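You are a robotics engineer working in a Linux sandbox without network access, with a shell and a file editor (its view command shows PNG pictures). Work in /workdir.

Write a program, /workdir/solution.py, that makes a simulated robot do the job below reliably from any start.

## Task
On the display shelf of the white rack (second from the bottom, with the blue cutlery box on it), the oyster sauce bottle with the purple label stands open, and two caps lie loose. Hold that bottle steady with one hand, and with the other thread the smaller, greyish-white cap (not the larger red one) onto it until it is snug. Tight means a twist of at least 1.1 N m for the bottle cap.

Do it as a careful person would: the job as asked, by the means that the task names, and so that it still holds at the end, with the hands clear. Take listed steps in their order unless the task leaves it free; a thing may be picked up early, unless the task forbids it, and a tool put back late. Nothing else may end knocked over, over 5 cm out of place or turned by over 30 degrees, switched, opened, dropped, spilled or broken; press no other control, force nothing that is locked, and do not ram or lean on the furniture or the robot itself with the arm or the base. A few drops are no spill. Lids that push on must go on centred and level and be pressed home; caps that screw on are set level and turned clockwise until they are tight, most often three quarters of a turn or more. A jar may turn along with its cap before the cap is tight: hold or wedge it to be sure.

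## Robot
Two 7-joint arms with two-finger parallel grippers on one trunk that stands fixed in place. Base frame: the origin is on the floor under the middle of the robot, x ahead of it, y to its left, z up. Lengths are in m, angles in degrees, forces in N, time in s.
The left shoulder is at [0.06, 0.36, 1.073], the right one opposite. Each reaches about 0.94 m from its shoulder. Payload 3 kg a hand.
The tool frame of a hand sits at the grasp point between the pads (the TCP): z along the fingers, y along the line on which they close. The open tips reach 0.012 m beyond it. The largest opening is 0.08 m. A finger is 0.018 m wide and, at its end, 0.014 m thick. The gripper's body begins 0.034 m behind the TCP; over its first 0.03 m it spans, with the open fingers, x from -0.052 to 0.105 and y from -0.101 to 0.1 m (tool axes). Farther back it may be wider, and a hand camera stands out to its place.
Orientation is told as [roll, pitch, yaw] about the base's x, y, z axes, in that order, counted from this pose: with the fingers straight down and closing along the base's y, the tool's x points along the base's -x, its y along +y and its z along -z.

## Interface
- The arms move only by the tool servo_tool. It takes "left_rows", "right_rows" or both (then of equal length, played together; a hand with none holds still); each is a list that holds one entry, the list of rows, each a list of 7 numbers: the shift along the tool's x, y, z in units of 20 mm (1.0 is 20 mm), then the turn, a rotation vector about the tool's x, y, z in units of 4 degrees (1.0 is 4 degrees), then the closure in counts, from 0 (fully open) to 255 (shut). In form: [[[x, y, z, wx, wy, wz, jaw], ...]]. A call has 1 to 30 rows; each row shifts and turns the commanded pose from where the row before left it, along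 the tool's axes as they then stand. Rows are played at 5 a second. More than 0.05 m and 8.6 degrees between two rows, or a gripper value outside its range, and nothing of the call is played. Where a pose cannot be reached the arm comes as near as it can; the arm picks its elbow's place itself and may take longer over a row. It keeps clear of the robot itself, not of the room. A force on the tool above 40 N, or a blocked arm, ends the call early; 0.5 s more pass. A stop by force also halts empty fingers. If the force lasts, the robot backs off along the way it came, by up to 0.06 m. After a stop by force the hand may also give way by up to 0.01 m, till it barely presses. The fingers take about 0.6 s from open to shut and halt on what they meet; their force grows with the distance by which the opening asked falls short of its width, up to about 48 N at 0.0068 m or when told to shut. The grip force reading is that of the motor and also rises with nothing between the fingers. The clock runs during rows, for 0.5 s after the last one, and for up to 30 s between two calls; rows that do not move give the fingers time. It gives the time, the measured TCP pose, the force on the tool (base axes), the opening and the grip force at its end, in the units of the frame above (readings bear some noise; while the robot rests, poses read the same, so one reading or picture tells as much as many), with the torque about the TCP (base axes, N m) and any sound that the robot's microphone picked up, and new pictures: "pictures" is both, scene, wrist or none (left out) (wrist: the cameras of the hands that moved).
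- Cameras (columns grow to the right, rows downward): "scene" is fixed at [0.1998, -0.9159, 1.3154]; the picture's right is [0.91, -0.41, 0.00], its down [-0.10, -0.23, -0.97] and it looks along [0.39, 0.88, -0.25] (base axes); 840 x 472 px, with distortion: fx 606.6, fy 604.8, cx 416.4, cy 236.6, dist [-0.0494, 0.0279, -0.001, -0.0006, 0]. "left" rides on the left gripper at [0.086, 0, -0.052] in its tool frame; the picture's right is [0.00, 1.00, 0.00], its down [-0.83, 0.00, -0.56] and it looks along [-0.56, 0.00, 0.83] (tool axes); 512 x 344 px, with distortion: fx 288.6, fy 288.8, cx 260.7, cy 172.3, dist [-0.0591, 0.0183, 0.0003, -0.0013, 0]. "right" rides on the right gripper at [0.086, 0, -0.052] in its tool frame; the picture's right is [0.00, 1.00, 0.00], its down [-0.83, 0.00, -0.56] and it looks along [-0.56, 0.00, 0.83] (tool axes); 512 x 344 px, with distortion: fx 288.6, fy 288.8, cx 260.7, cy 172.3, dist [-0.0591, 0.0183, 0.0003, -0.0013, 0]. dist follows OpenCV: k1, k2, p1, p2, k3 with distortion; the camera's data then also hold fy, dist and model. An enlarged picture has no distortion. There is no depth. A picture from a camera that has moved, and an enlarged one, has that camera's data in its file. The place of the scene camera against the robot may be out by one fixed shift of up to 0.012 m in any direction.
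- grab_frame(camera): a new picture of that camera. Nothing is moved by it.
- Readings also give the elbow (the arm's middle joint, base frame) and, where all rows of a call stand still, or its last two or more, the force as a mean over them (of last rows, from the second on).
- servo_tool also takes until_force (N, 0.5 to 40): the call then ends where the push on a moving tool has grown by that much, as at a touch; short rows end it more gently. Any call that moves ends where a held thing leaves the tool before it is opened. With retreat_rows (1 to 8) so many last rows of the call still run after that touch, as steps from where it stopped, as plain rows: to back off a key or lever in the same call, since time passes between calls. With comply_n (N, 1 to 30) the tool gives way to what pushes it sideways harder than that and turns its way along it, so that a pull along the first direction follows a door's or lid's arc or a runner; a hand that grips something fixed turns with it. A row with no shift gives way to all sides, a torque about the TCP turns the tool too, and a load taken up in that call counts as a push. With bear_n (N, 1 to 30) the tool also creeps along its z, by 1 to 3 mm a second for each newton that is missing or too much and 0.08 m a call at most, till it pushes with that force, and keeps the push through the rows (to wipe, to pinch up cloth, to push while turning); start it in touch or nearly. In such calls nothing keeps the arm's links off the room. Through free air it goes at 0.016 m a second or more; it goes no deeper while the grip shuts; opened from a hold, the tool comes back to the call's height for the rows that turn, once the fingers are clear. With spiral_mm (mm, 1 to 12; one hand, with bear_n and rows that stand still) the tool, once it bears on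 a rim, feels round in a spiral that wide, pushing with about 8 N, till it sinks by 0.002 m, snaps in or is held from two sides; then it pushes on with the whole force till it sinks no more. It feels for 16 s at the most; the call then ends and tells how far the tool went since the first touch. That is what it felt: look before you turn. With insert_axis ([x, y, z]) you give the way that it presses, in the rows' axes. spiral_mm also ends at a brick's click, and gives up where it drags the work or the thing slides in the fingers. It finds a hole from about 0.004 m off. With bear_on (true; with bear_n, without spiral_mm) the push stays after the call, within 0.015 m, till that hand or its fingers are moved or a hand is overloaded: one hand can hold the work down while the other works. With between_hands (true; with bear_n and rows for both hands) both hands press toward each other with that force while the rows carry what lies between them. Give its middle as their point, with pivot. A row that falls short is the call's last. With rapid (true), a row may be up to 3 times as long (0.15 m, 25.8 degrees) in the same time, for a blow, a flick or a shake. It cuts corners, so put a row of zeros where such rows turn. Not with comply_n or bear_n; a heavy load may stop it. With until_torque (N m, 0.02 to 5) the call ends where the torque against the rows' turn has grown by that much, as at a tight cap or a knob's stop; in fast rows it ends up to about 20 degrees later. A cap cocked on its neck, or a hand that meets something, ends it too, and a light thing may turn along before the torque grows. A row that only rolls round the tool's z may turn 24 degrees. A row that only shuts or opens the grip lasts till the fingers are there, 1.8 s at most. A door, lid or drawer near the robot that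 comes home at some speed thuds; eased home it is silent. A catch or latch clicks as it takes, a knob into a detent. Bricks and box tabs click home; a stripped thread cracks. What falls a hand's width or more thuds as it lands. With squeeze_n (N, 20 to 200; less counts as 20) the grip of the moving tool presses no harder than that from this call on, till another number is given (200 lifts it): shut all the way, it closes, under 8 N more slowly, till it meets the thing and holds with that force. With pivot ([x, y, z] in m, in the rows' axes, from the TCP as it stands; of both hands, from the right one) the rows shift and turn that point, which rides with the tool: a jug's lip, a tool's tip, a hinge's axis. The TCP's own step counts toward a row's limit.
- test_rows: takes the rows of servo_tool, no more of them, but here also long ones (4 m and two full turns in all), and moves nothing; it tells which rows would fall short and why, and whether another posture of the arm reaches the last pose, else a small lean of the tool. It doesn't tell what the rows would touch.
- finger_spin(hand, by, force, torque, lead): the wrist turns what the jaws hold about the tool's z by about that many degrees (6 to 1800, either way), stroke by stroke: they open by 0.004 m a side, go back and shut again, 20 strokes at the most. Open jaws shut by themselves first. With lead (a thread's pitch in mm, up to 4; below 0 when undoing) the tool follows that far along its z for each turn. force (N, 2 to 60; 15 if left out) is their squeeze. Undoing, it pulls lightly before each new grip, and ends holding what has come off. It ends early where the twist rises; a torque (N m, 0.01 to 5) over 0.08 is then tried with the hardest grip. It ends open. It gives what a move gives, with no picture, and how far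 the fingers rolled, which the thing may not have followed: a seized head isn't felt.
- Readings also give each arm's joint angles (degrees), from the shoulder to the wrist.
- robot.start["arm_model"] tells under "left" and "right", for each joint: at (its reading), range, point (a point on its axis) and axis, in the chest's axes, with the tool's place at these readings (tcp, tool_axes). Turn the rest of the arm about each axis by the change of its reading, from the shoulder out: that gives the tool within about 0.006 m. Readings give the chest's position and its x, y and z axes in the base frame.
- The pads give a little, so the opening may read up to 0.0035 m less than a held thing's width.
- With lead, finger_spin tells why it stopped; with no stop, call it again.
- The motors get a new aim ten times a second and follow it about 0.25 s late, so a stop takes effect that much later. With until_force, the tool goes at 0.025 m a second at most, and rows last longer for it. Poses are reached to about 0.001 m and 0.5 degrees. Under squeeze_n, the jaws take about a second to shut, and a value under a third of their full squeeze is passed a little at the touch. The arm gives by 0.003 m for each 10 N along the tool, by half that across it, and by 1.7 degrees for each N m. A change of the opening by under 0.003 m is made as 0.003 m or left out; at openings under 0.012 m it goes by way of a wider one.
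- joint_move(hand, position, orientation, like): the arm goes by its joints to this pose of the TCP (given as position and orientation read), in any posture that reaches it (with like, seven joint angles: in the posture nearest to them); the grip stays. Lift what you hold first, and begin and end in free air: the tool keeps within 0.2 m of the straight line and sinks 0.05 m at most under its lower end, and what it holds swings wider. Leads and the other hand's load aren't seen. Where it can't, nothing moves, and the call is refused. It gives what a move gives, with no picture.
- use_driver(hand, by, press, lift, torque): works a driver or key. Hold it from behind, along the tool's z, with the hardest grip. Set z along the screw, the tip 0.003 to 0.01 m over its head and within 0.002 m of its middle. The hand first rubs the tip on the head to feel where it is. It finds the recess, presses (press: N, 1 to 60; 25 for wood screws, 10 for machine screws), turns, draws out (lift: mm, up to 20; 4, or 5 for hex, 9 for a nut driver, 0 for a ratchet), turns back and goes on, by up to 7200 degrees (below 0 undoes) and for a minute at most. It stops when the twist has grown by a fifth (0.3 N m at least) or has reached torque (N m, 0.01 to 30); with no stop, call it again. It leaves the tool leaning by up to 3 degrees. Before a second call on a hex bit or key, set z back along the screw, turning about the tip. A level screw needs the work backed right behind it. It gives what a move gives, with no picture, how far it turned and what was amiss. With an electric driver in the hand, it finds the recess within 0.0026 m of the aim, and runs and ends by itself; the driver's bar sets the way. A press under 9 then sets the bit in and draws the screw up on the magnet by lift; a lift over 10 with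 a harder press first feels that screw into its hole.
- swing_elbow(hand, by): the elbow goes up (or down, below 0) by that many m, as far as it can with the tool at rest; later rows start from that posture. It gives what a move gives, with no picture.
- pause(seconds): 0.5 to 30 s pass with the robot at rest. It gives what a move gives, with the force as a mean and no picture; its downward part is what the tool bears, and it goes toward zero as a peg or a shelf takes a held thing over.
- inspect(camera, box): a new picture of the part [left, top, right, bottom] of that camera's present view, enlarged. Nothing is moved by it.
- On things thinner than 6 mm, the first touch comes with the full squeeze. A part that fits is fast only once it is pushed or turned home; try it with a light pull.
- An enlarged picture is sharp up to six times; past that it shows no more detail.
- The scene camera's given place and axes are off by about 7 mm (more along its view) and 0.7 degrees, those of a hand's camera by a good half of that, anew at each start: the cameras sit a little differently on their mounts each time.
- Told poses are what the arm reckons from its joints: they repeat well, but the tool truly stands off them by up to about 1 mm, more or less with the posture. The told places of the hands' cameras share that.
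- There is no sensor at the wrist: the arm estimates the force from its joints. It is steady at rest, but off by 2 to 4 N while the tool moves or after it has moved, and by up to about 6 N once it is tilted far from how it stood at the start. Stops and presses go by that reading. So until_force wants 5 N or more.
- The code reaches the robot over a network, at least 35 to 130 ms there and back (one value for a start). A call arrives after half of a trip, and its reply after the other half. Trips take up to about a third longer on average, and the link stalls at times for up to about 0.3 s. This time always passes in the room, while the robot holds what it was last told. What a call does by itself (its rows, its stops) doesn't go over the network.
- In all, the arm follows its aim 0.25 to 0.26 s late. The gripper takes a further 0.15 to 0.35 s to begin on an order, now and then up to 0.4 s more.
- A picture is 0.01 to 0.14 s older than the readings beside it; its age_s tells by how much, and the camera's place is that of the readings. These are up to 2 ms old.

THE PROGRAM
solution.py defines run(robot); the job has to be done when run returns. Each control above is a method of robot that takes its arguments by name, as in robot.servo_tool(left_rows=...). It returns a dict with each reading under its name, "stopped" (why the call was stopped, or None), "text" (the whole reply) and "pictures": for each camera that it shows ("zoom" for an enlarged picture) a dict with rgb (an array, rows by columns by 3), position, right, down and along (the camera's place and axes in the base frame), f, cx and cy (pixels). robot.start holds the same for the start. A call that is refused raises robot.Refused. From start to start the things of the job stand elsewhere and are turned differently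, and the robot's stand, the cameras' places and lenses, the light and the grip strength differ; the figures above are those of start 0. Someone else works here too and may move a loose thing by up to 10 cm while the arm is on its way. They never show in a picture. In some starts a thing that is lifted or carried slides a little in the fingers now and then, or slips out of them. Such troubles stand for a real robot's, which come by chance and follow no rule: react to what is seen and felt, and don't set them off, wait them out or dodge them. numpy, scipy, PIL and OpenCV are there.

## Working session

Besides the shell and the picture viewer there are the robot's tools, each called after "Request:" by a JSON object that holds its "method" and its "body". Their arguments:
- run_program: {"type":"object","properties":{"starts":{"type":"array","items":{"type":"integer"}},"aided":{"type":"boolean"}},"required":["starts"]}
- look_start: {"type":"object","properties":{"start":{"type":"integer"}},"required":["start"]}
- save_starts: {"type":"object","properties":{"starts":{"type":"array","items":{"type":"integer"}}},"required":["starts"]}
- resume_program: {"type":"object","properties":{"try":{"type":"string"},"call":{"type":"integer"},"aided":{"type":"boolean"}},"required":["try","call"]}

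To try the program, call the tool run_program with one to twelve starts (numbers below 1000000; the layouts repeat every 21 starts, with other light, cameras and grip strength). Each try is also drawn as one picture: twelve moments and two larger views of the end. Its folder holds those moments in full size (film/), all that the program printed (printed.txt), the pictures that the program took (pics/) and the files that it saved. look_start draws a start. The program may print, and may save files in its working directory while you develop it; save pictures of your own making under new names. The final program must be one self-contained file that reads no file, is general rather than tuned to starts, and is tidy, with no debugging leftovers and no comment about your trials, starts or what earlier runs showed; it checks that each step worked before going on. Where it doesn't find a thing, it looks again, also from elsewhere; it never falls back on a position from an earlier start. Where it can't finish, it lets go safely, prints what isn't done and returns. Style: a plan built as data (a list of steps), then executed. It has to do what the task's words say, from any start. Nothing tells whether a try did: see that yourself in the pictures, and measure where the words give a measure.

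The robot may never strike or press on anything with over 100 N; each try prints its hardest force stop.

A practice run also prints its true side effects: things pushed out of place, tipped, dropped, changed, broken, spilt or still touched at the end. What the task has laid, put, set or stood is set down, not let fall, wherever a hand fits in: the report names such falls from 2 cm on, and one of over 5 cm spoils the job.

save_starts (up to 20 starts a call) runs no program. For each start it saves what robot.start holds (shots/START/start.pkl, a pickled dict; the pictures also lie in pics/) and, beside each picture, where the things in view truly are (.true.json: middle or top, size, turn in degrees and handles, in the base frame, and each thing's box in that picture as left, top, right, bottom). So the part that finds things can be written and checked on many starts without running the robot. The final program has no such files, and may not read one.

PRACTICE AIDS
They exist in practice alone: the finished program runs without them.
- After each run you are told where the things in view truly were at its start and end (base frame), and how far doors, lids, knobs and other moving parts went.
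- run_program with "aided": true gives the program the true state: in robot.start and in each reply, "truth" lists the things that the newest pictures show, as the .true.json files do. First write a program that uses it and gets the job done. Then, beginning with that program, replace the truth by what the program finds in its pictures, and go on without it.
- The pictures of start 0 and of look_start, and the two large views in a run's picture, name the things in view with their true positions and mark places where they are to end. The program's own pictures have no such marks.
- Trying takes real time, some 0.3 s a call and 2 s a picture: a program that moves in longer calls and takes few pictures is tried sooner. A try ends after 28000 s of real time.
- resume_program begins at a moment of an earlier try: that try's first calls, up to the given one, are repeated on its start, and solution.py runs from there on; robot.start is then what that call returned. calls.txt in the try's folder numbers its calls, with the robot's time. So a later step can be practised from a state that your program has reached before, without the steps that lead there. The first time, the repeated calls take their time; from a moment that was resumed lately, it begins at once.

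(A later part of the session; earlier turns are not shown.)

```bash
cd /workdir && ls && wc -l src/*.py && cat dev/mk.sh && cat src/b_plan.py
```

```text
dev
pics
runs
shots
solution.py
src
start0
  236 src/a_geom.py
  496 src/b_plan.py
  350 src/c_see.py
   93 src/d_move.py
  626 src/e_job.py
 1801 total
#!/bin/bash
# usage: mk.sh [dev files...]
cd /workdir; cat src/[a-e]_*.py > solution.py; for f in "$@"; do cat dev/$f >> solution.py; done; python3 -c "import ast;ast.parse(open('/workdir/solution.py').read())"


# ---------------------------------------------------------------- the room
# Upright stacks of balls, as height and radius.
BOTTLE_BALLS = np.array([(.027, .03), (.06, .029), (.09, .028), (.12, .024), (.145, .021), (.168, .02)])
SHOULDER_BALLS = np.array([(0, .11), (-.12, .07), (-.24, .09)])   # the servo keeps the hands out of these
AMPLE = 0.04             # clearance that counts as ample
LEAST = 0.2              # lowest score of a way that may be taken


def corner_distance(a, b):
    """Signed distance from the region where both a and b are below zero."""
    return np.hypot(np.maximum(a, 0), np.maximum(b, 0)) + np.minimum(np.maximum(a, b), 0)


def bottle_balls(foot):
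    return np.asarray(foot)[..., None, :] + BOTTLE_BALLS[:, :1] * UP, BOTTLE_BALLS[:, 1]


def joined(*groups):
    return np.concatenate([g[0] for g in groups]), np.concatenate([g[1] for g in groups])


def apart(centres, radii, group):
    """Clearance between balls (any leading axes) and one group of balls."""
    others, sizes = group
    square = (centres ** 2).sum(-1)[..., None] + (others ** 2).sum(-1) - 2 * centres @ others.T
    return ((np.sqrt(np.maximum(square, 0)) - sizes).min(-1) - radii).min(-1)


class Rack:
    """The rack's frame: u runs into the shelf, v to the left from the inside of the left post."""

    CELL = 0.01
    GRID_LOW = np.array([-0.1, -BAY_WIDTH, SHELF_Z])
    GRID_SHAPE = (60, 112, 39)

    def __init__(self, yaw, front, left):
        self.yaw = yaw
        self.axes = turn(2, yaw)
        self.origin = self.axes @ [front, left, 0]
        self.clutter = np.ones(self.GRID_SHAPE)     # distance from the other things on the shelf
        self.passage = np.ones(self.GRID_SHAPE[:2])   # room round a bottle that is carried low

    def local(self, points):
        return (points - self.origin) @ self.axes

    def world(self, points):
        return np.asarray(points, float) @ self.axes.T + self.origin

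    def cells(self):
        return self.GRID_LOW + (np.stack(np.indices(self.GRID_SHAPE), -1) + 0.5) * self.CELL

    def fill(self, taken, cap):
        spots = self.cells()[:, :, 0]
        from_cap = np.linalg.norm((spots - self.local(cap))[..., :2], axis=-1) - CAP_RADIUS
        taken = taken & (from_cap > 0.014)[..., None]
        self.clutter = (ndimage.distance_transform_edt(~taken) - 0.5) * self.CELL
        self.passage = np.minimum.reduce([self.clutter.min(-1), from_cap, -spots[..., 1]]) - BOTTLE_RADIUS

    def sample(self, field, points):
        index = (self.local(points) - self.GRID_LOW) / self.CELL - 0.5
        return ndimage.map_coordinates(field, np.moveaxis(index, -1, 0)[:field.ndim], order=1, mode="nearest")

    def from_clutter(self, points):
        return self.sample(self.clutter, points)

    def way_out(self):
        """For each place on the shelf, how far the bottle has to go to leave it."""
        cost = self.CELL * np.where(self.passage > 0.018, 1, np.where(self.passage > 0.008, 2, 12))
        goal = self.cells()[:, :, 0, 0] < OVER_EDGE - 0.03
        left = np.where(goal, 0, 9.0)
        for _ in range(sum(left.shape)):
            straight = ndimage.minimum_filter(left, footprint=[[0, 1, 0], [1, 0, 1], [0, 1, 0]]) + cost
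            left = np.minimum.reduce([left, straight, ndimage.minimum_filter(left, 3) + 1.41 * cost])
        return left

    def from_frame(self, points):
        """Distance from the rack, taken as a wall with one open bay, and from the robot's stand."""
        u, v, z = np.moveaxis(self.local(points), -1, 0)
        inside = np.minimum.reduce([z - SHELF_Z, CEILING_Z - z, -v, v + BAY_WIDTH])
        x, y = points[..., 0], points[..., 1]
        return np.minimum.reduce([corner_distance(-u, inside), BAY_DEPTH - u,
                                  corner_distance(x - 0.21, z - 0.74), corner_distance(x + 0.04, np.abs(y) - 0.13)])


# ---------------------------------------------------------------- choosing the ways
STAND_OFF = 0.10         # a hand starts its straight run at the bottle from this far
OVER_EDGE = -0.04
LIFT = 0.015             # the bottle is carried just over the shelf
HOVER = 0.062            # height of the TCP over the mouth while the hand looks at it
CAP_GRIP_Z = SHELF_Z + 0.0145
BATCH = 500              # postures are scored so many at a time
POSTURE_DOUBT = 5.0      # degrees by which the arm's own choice of posture may differ from the plan
SPARE = np.array([18, 45, 18, 18, 18, 25, 18])   # how far a winding route keeps from each joint's stops


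def neck_pose(foot, yaw, dip):
    axes = aimed(yaw, dip)
    return foot + NECK_GRIP * UP - PAD_AHEAD * axes[..., 2], axes


def cap_pose(cap, axes):
    return (cap - PAD_AHEAD * axes[..., 2]) * [1, 1, 0] + CAP_GRIP_Z * UP, axes


def backed(pose, by):
    """The pose drawn back level, against the way that its fingers point."""
    place, axes = pose
    return place - by * unit(axes[..., 2] * [1, 1, 0]), axes


def raised(pose, by):
    return pose[0] + np.asarray(by)[..., None] * UP, pose[1]


def best_few(scores, count, kinds=None, each=2):
    """The numbers of the best usable entries, only a few of each kind."""
    chosen, used = [], {}
    for i in np.argsort(-scores):
        if scores[i] < LEAST or len(chosen) == count:
            break
        kind = i if kinds is None else kinds[i]
        if used.get(kind, 0) < each:
            used[kind] = used.get(kind, 0) + 1
            chosen.append(i)
    return np.array(chosen, int)


def grid(*values):
    return [g.ravel() for g in np.meshgrid(*values, indexing="ij")]


class Planner:
    """Finds postures and ways that keep clear of the rack, the things on it and the other arm."""

    def __init__(self, arms, rack):
        self.arms, self.rack = arms, rack
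        self.trunk = joined(*[(arm.shoulder + SHOULDER_BALLS[:, :1] * UP, SHOULDER_BALLS[:, 1]) for arm in arms.values()])
        self.rng = np.random.default_rng(0)

    def body(self, hand, q):
        return self.arms[hand].balls(q), BALL_RADIUS

    def score(self, hand, q, avoid=None):
        """Scores of postures: 1 and more is ample room all round, 0 is touching or at a stop."""
        arm, q = self.arms[hand], np.asarray(q)
        if q[..., 0].size > 2 * BATCH:
            batches = np.array_split(q.reshape(-1, 7), q[..., 0].size // BATCH)
            return np.concatenate([self.score(hand, batch, avoid) for batch in batches]).reshape(q.shape[:-1])
        centres = arm.balls(q)
        room = np.minimum(self.rack.from_frame(centres + TIP_RISE), self.rack.from_clutter(centres))
        room = (room + HAND_SLACK - BALL_RADIUS)[..., 4:].min(-1)
        if avoid is not None:
            room = np.minimum(room, apart(centres, BALL_RADIUS, avoid))
        room = np.minimum(room, apart(centres[..., 15:, :], BALL_RADIUS[15:], self.trunk))
        return np.minimum(room / AMPLE, arm.ease(q))

    def play(self, hand, q, rows, avoid=None):
        """Follows small steps from postures q; gives the postures on the way and the way's score."""
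        trail, sure = self.arms[hand].follow(q, rows)
        scores = np.minimum(self.score(hand, trail[..., 1:, :], avoid), 1.5)
        haste = np.abs(np.diff(trail, axis=-2)).max((-1, -2))
        worst = np.minimum.reduce([scores.min(-1), (24 - haste) / 12, sure])
        return trail, np.minimum(worst, 1) + 0.1 * scores.mean(-1)

    def run(self, hand, q, poses, avoid=None):
        return self.play(hand, q, sweep(poses), avoid)

    def rehearse(self, hand, postures, ways, avoid=None):
        """The scores of ways with any numbers of poses, each begun a little off its posture to either side.

        With the upper arm upright, the first and third joints stand in for each other and may be far off.
        """
        rows = [sweep(poses) for poses in ways]
        rows = zip(*[steps + steps[-1:] * (max(map(len, rows)) - len(steps)) for steps in rows])
        rows = [[np.array(part) for part in zip(*row)] for row in rows]
        postures = np.array(postures)
        off = np.interp(np.abs(postures[:, 1:2]), (2, 6), (40, POSTURE_DOUBT)) * self.arms[hand].self_motion(postures)
        return self.play(hand, np.array([postures - off, postures + off]), rows, avoid)[1].min(0)

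    def reversible(self, hand, ways, avoid=None):
        """Those of the ways that the arm can also go backward, with the worse of the two scores."""
        if ways:
            back = self.rehearse(hand, [w.trail[-1] for w in ways], [w.poses[::-1] for w in ways], avoid)
            for way, score in zip(ways, back):
                way.score = min(way.score, score)
        return sorted((way for way in ways if way.score > LEAST), key=lambda way: -way.score)

    def elbow_swing(self, hand, q, poses, avoid):
        """How far to raise the elbow before the tool goes on from the first of the poses, and that way's score."""
        arm = self.arms[hand]
        swings, motion = np.array([0, -6, 6, -12, 12, -20, 20]), arm.self_motion(q)
        rise = np.diff(arm.links([q, q + motion])[0][:, 2, 2])[0]
        swings = swings[(swings == 0) | (np.abs(swings * rise) > 0.005)]
        scores = self.run(hand, q + swings[:, None] * motion, poses[:1] + poses, avoid)[1]
        best = (np.minimum(scores, 0.4) - 0.005 * np.abs(swings)).argmax()
        return swings[best] * rise, scores[best]

    def options(self, hand, pose, count, avoid=None, spacing=10.0, each=2):
        """The best postures for a row of poses, and the number of the pose of each."""
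        q, which = self.arms[hand].postures(*pose, spacing)
        front = np.abs(q[:, 0]) < 115
        q, which = q[front], which[front]
        if len(q):
            keep = best_few(np.minimum(self.score(hand, q, avoid), 1.2) - 0.0005 * np.abs(q[:, 2]), count, which, each)
            q, which = q[keep], which[keep]
        return q, which

    def station(self, hand, q, spot, dip, avoid):
        """A short route from posture q to a good one for looking into the bay from about this spot, or None."""
        back, aside, lean = grid([0, 0.04, 0.08], [0, -0.04, 0.04, -0.08, 0.08, -0.14, 0.14], [0, -6, 6])
        places = spot + np.column_stack([-back, aside, 0 * back]) @ self.rack.axes.T
        axes = aimed(self.rack.yaw - 25 * (places @ self.rack.axes[:, 1]), dip + lean) @ turn(2, 180)
        options, which = self.arms[hand].postures(places, axes)
        if not len(options):
            return None
        scores = self.score(hand, options, avoid)
        cost = (2 * back + 2 * np.abs(aside) + 0.01 * np.abs(lean))[which] + 0.0015 * np.abs(options - q).sum(-1)
        cost += 0.002 * np.abs(options[:, 2]) + 0.03 * np.maximum(-self.arms[hand].leeway(options), 0)
        merit = np.where(scores > 0.6, 3 + np.minimum(scores, 1) - cost, 0)
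        routes = (self.route(hand, q, options[i], avoid, winding=False) for i in best_few(merit, 8, which))
        return next((route for route in routes if route), None)

    def extend(self, hand, ways, feet, yaws, count, to_go=0.0):
        """Adds one leg to each way of carrying the bottle and keeps the best."""
        starts = np.array([w.poses[-1][0] for w in ways]), np.array([w.poses[-1][1] for w in ways])
        ends = neck_pose(feet, yaws, np.array([w.dip for w in ways]))
        trail, scores = self.run(hand, [w.trail[-1] for w in ways], [starts, ends])
        passed = np.array([w.foot for w in ways])[:, None]
        passed = passed + (feet[:, None] - passed) * np.linspace(0, 1, 16)[1:, None]
        gone = np.linalg.norm((passed - ways[0].home)[..., :2], axis=-1)
        cramped = max(0, 0.02 - self.rack.sample(self.rack.passage, ways[0].home[None])[0])
        room = self.rack.sample(self.rack.passage, passed) + cramped * np.maximum(0, 1 - gone / 0.08)
        room = np.where(self.rack.local(passed)[..., 0] < OVER_EDGE, 1, room)
        scores = np.minimum.reduce([scores, room.min(-1) / 0.025, [w.score for w in ways]])
        rank = 2 + np.minimum(scores, 0.9) + 0.15 * np.minimum(self.score(hand, trail[:, -1]), 1.5) - 1.5 * to_go
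        keep = best_few(np.where(scores > LEAST, rank, 0), count, [w.kind for w in ways])
        return self.reversible(hand, [SimpleNamespace(**{
            **vars(ways[i]), "score": scores[i], "foot": feet[i], "yaw": yaws[i],
            "poses": ways[i].poses + [(ends[0][i], ends[1][i])],
            "trail": np.concatenate([ways[i].trail, trail[i, 1:]])}) for i in keep])

    def exits(self, hand, foot):
        """Ways to take the standing bottle by its neck and bring it upright over the shelf's edge."""
        arm, rack, rng = self.arms[hand], self.rack, self.rng
        yaw, dip = grid(bearing(foot - arm.shoulder) + np.arange(-36, 61, 6) * arm.mirror, [0, 10, 20, 30, 40])
        pose = neck_pose(foot, yaw, dip)
        q, which = self.options(hand, pose, 260, spacing=6.0)
        ways = [SimpleNamespace(score=1.2, home=foot, foot=foot, yaw=yaw[n], dip=dip[n], kind=i,
                                poses=[(pose[0][n], pose[1][n])], trail=q[i][None]) for i, n in enumerate(which)]
        for back in (0, 0.045):
            if ways:
                yaws = np.array([w.yaw for w in ways])
                ways = self.extend(hand, ways, foot + LIFT * UP - back * heading_of(yaws), yaws, 200)
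        to_go = rack.way_out()
        out = []
        for _ in range(10):
            out += [w for w in ways if rack.local(w.foot)[0] < OVER_EDGE]
            ways = [w for w in ways if rack.local(w.foot)[0] >= OVER_EDGE]
            if not ways:
                break
            ways = ways * (600 // len(ways))
            now = np.array([w.foot for w in ways])
            legs = heading_of(rng.uniform(0, 360, (len(now), 6))) * rng.uniform(0.05, 0.17, (len(now), 6, 1))
            tries = now[:, None] + legs
            left = rack.sample(to_go, tries)
            feet = tries[np.arange(len(now)), left.argmin(-1)]
            swing = np.linalg.norm(feet - now, axis=-1) * rng.uniform(-40, 300, len(now))
            ways = self.extend(hand, ways, feet, np.array([w.yaw for w in ways]) + arm.mirror * swing, 80,
                               left.min(-1))
        return sorted(out, key=lambda w: -min(w.score, 0.9) + 0.03 * len(w.poses))[:80]

    def carries(self, hand, exits, bench):
        """These ways, carried on till the bottle's foot is at the point bench, with the ways to and from them."""
        arm = self.arms[hand]
        n, swing = grid(np.arange(len(exits)), np.arange(-50, 71, 20))
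        yaws = bearing(bench - arm.shoulder) + arm.mirror * swing
        ways = self.extend(hand, [exits[i] for i in n], np.tile(bench, (len(n), 1)), yaws, 40)
        if not ways:
            return []
        end = np.array([w.poses[-1][0] for w in ways]), np.array([w.poses[-1][1] for w in ways])
        trail, scores = self.run(hand, [w.trail[-1] for w in ways], [end, backed(end, STAND_OFF)])
        for way, away, score in zip(ways, trail, scores):
            way.away, way.score = away, min(way.score, score)
        ways = sorted(ways, key=lambda w: -w.score)[:10]
        for way in ways:
            way.entry = self.retreat(hand, way.trail[0], way.poses[0], way.poses[3:])
        trips = [w.entry.poses[::-1] + w.poses + [backed(w.poses[-1], STAND_OFF)] for w in ways]
        scores = self.rehearse(hand, [w.entry.trail[-1] for w in ways] + [w.away[-1] for w in ways],
                               trips + [trip[::-1] for trip in trips])
        for way, score in zip(ways, scores.reshape(2, -1).min(0)):
            way.score = min(way.score, way.entry.score, score)
        return ways

    def retreat(self, hand, q, grip, known):
        """The best way for the open hand from the standing bottle's neck to outside the rack.

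        It goes straight back, or joins a known way out.
        """
        clear = backed(grip, STAND_OFF)
        first, near = self.run(hand, q, [grip, clear])
        depth = (self.rack.local(clear[0])[0] + 0.08) / np.cos(np.radians(bearing(grip[1][:, 2]) - self.rack.yaw))
        known = [pose for pose in known if (pose[0] - clear[0]) @ grip[1][:, 2] < 0.03]
        ways = []
        for poses in [[backed(clear, np.clip(depth, 0.04, 0.6))]] + [known[k:] for k in range(len(known))]:
            trail, score = self.run(hand, first[-1], [clear] + poses, bottle_balls(grip[0] * [1, 1, 0] + SHELF_Z * UP))
            ways.append(SimpleNamespace(score=min(score, near, 0.9), poses=[clear] + poses, trail=trail))
        return max(ways, key=lambda way: way.score - 0.03 * len(way.poses))

    def holds(self, hand, bench):
        """Ways for a level hand between the bottle's body at the bench and a place to wait, best first."""
        arm = self.arms[hand]
        yaw = bearing(bench - arm.shoulder) + arm.mirror * np.arange(10, 91, 10)
        axes = aimed(yaw, 0 * yaw) @ turn(2, 180)
        place = bench + BODY_GRIP * UP - PAD_AHEAD * axes[..., 2]
        q, which = self.options(hand, (place, axes), 18)
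        if not len(q):
            return []
        poses = [(place[which], axes[which]), backed((place[which], axes[which]), STAND_OFF)]
        trail, scores = self.run(hand, q, poses)
        ways = [SimpleNamespace(score=scores[i], poses=[(p[i], r[i]) for p, r in poses], trail=trail[i])
                for i in best_few(scores, 10, which)]
        return self.reversible(hand, ways)[:6]

    def screwing(self, hand, bench, avoid):
        """Postures for an upright hand over the mouth, with room to turn all round; best first."""
        yaw = np.arange(0, 360, 30.0)
        place = np.tile(bench + (BOTTLE_HEIGHT + HOVER) * UP, (len(yaw), 1))
        axes = aimed(yaw, 90 + 0 * yaw)
        q, which = self.options(hand, (place, axes), 24, avoid)
        if not len(q):
            return []
        trail, scores = self.run(hand, q, [(place[which], axes[which]), (place[which] - HOVER * UP, axes[which])], avoid)
        spun = np.repeat(trail[:, -1:], 12, 1)
        spun[..., 6] = np.linspace(-180, 90, 12)
        scores = np.minimum(scores, self.score(hand, spun, avoid).min(-1))
        merit = np.minimum(scores, 1) * (1 - 0.002 * np.abs(q[:, 2]) - 0.001 * np.abs(q[:, 6] + 45))
        return [SimpleNamespace(score=scores[i], q=q[i]) for i in best_few(merit, 4)]

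    def cap_ways(self, hand, cap, dips, avoid=None, quarters=(0,)):
        """Ways from the cap to outside the rack, best first; the hand may turn by quarters over the cap."""
        arm = self.arms[hand]
        toward = bearing(cap - arm.shoulder)
        yaw, dip = grid(toward + (np.arange(0, 360, 24) if min(dips) == 90 else np.arange(-40, 41, 10)), dips)
        place, axes = cap_pose(cap, aimed(yaw, dip))
        q, which = self.options(hand, (place, axes), 60, avoid, each=4)
        if not len(q):
            return []
        n, out_yaw, quarter = grid(np.arange(len(q)), [0, -20, 20, -40, 40], quarters)
        grip = place[which[n]], axes[which[n]]
        over = raised(grip, 0.035)
        way = heading_of(out_yaw + self.rack.yaw)
        outside = over[0] - way * ((self.rack.local(cap)[0] + 0.13) / (way @ self.rack.axes[:, 0]))[:, None], over[1]
        poses = [grip, over, outside, raised(outside, 0.08)]
        trail, scores = self.run(hand, q[n], poses, avoid)
        if any(quarters):
            scores = np.minimum(scores, self.run(hand, q[n], [grip, (grip[0], grip[1] @ turn(2, quarter))], avoid)[1])
        scores = scores - 0.004 * (90 - dip[which[n]]) - 0.001 * np.abs(out_yaw)
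        ways = [SimpleNamespace(score=scores[i], poses=[(p[i], r[i]) for p, r in poses], trail=trail[i], quarter=quarter[i])
                for i in best_few(scores, 12, n)]
        return self.reversible(hand, ways, avoid)[:4]

    def any_cap_ways(self, hand, cap, avoid=None):
        """Ways that centre the cap between the fingers; failing those, ways that can bring it nearer."""
        centring = self.cap_ways(hand, cap, [90], avoid, (-90, 90))
        if centring and centring[0].score > 0.4:
            return centring
        plain = self.cap_ways(hand, cap, [90], avoid) + self.cap_ways(hand, cap, [80, 70, 62], avoid)
        return sorted(plain, key=lambda way: -way.score)

    def cap_move(self, hand, q, grip, avoid):
        """The best place near the shelf's edge to which the held cap can go, to be centred there."""
        here = self.rack.local(grip[0])
        best, best_score = None, LEAST
        for u, v in zip(*grid([0.035, 0.07], here[1] + np.arange(-0.12, 0.13, 0.04))):
            spot = self.rack.world([u, v, SHELF_Z])
            there = cap_pose(spot, grip[1])
            room = self.rack.from_clutter(np.linspace(grip[0], there[0], 12)).min() - CAP_RADIUS
            score = min(room / 0.03, self.run(hand, q, [grip, raised(grip, 0.02), raised(there, 0.02), there], avoid)[1])
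            if score > best_score:
                score = min(score, max([way.score for way in self.cap_ways(hand, spot, [90], avoid, (-90, 90))], default=0))
            if score > best_score:
                best, best_score = spot, score
        return best

    def benches(self, holder):
        """Places in the air before the rack where the bottle's foot might be held."""
        x, y, z = grid(np.arange(0.30, 0.66, 0.05), np.arange(-0.3, 0.31, 0.1), [0.84, 0.92])
        points = np.stack([x, y, z], -1)
        u = self.rack.local(points)[:, 0]
        reach = [np.linalg.norm((points - self.arms[h].shoulder)[:, :2], axis=-1) for h in (holder, OTHER[holder])]
        cost = np.abs(u + 0.2) + np.abs(reach[0] - 0.55) + np.abs(reach[1] - 0.6) + 0.3 * (z - SHELF_Z)
        return [points[i] for i in np.argsort(cost) if u[i] < -0.125]

    def teamwork(self, foot, cap, best=None):
        """Chooses the worker, the bench and the ways there, unless the best choice so far is as good."""
        workers = []
        for hand in self.arms:
            caps = self.any_cap_ways(hand, cap)
            exits = self.exits(hand, foot) if caps else []
            if exits:
                ease = min(max(w.score for w in exits), caps[0].score, 1.0)
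                workers.append((ease + 0.2 * (caps[0].quarter != 0), hand, exits, ease))
        for _, hand, exits, ease in sorted(workers, key=lambda w: -w[0]):
            for tried, bench in enumerate(self.benches(OTHER[hand])[:30]):
                if best and best.score > min(0.75 - 0.015 * tried, 0.85 * ease):
                    break
                team = self.team_at(hand, exits, cap, bench, best.score if best else LEAST)
                best = team or best
        return best

    def team_at(self, worker, exits, cap, bench, to_beat):
        holder = OTHER[worker]
        holds = [h for h in self.holds(holder, bench) if h.score > to_beat]
        carries = [c for c in self.carries(worker, exits, bench) if c.score > to_beat] if holds else []
        pairs = []
        for carry in carries:
            feet = np.array([place for place, _ in sweep(carry.poses)]) - NECK_GRIP * UP
            moving = self.body(worker, np.concatenate([carry.trail, carry.entry.trail]))
            for hold in holds:
                waiting, holding = self.body(holder, hold.trail[-1]), self.body(holder, hold.trail[0])
                room = min(apart(*moving, waiting).min(), apart(*bottle_balls(feet), waiting).min(),
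                           apart(*self.body(holder, hold.trail), self.body(worker, carry.trail[-1])).min(),
                           apart(*self.body(worker, carry.away), holding).min())
                pairs.append((min(hold.score, carry.score, room / AMPLE), hold, carry))
        tried, best = [], None
        for score, hold, carry in sorted(pairs, key=lambda p: -p[0]):
            if score <= to_beat or len(tried) == 3 or any(hold is h for h in tried):
                continue
            tried.append(hold)
            holding = self.body(holder, hold.trail[0])
            screws = [screw for screw in self.screwing(worker, bench, holding) if screw.score > to_beat]
            caps = self.any_cap_ways(worker, cap, joined(holding, bottle_balls(bench))) if screws else []
            if caps and caps[0].score > to_beat:
                to_beat = min(score, screws[0].score, caps[0].score)
                best = SimpleNamespace(score=to_beat, worker=worker, holder=holder, bench=bench, hold=hold, carry=carry)
        return best

    def route(self, hand, start, goal, avoid, winding=True):
        """Postures from start to goal with straight, clear legs in joint space between them, or None."""
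        arm = self.arms[hand]
        ends = np.array([start, goal])

        def rated(q):
            return np.minimum(self.score(hand, q, avoid), 0.75 + arm.leeway(q) / 12)

        def clear(a, b):
            q = np.linspace(a, b, int(np.abs(b - a).max() / 4) + 2)
            need = np.minimum((at_ends + np.abs(q[:, None] - ends).max(-1) / 80).min(-1), 0.75)
            return (rated(q) >= need).all()

        at_ends = rated(ends) - 0.1
        if self.score(hand, goal, avoid) < 0.1:
            return None
        if clear(start, goal):
            return [start, goal]
        vias = start + (goal - start) * self.rng.random((900, 7)) + self.rng.normal(0, np.linspace(5, 40, 900), (7, 900)).T
        vias = vias[rated(vias) > 0.9]
        lengths = np.linalg.norm(arm.balls(vias)[:, None] - arm.balls(ends), axis=-1).mean(-1).sum(-1)
        for via in vias[np.argsort(lengths + 0.01 * np.maximum(np.abs(vias[:, 1]) - 45, 0))[:250]]:
            if clear(start, via) and clear(via, goal):
                return [start, via, goal]
        path = self.winding_route(arm, start, goal, clear) if winding else None
        return path and self.drawn_taut(path, clear)

    def winding_route(self, arm, start, goal, clear):
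        """Grows trees of clear legs from both ends till they meet."""
        trees = [[[start]], [[goal]]]
        for attempt in range(4000):
            mine, theirs = trees[attempt % 2], trees[1 - attempt % 2]
            spare = np.maximum(SPARE - attempt / 40, 18)
            aim = start + (goal - start) * self.rng.random(7) + self.rng.normal(0, 15 + attempt / 30, 7)
            aim = np.clip(aim, arm.low + spare, arm.high - spare)
            near = min(mine, key=lambda branch: np.abs(branch[-1] - aim).sum())
            new = near[-1] + (aim - near[-1]) * 40 / max(40, np.abs(aim - near[-1]).max())
            if clear(near[-1], new):
                mine.append(near + [new])
                meet = min(theirs, key=lambda branch: np.abs(branch[-1] - new).sum())
                if clear(new, meet[-1]):
                    return (mine[-1] + meet[::-1])[::-1 if attempt % 2 else 1]
        return None

    def drawn_taut(self, path, clear):
        """The path with its corners cut and its needless postures left out."""
        for _ in range(300):
            cut = np.sort(self.rng.uniform(0, len(path) - 1, 2))
            first, last = cut.astype(int)
            ends = [path[k] + share * (path[k + 1] - path[k]) for k, share in zip((first, last), cut % 1)]
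            if first < last and clear(*ends):
                path = path[:first + 1] + ends + path[last + 1:]
        short = path[:1]
        while len(path) > 1:
            path = path[next(k for k in range(len(path) - 1, 0, -1) if k == 1 or clear(path[0], path[k])):]
            short.append(path[0])
        return short
```

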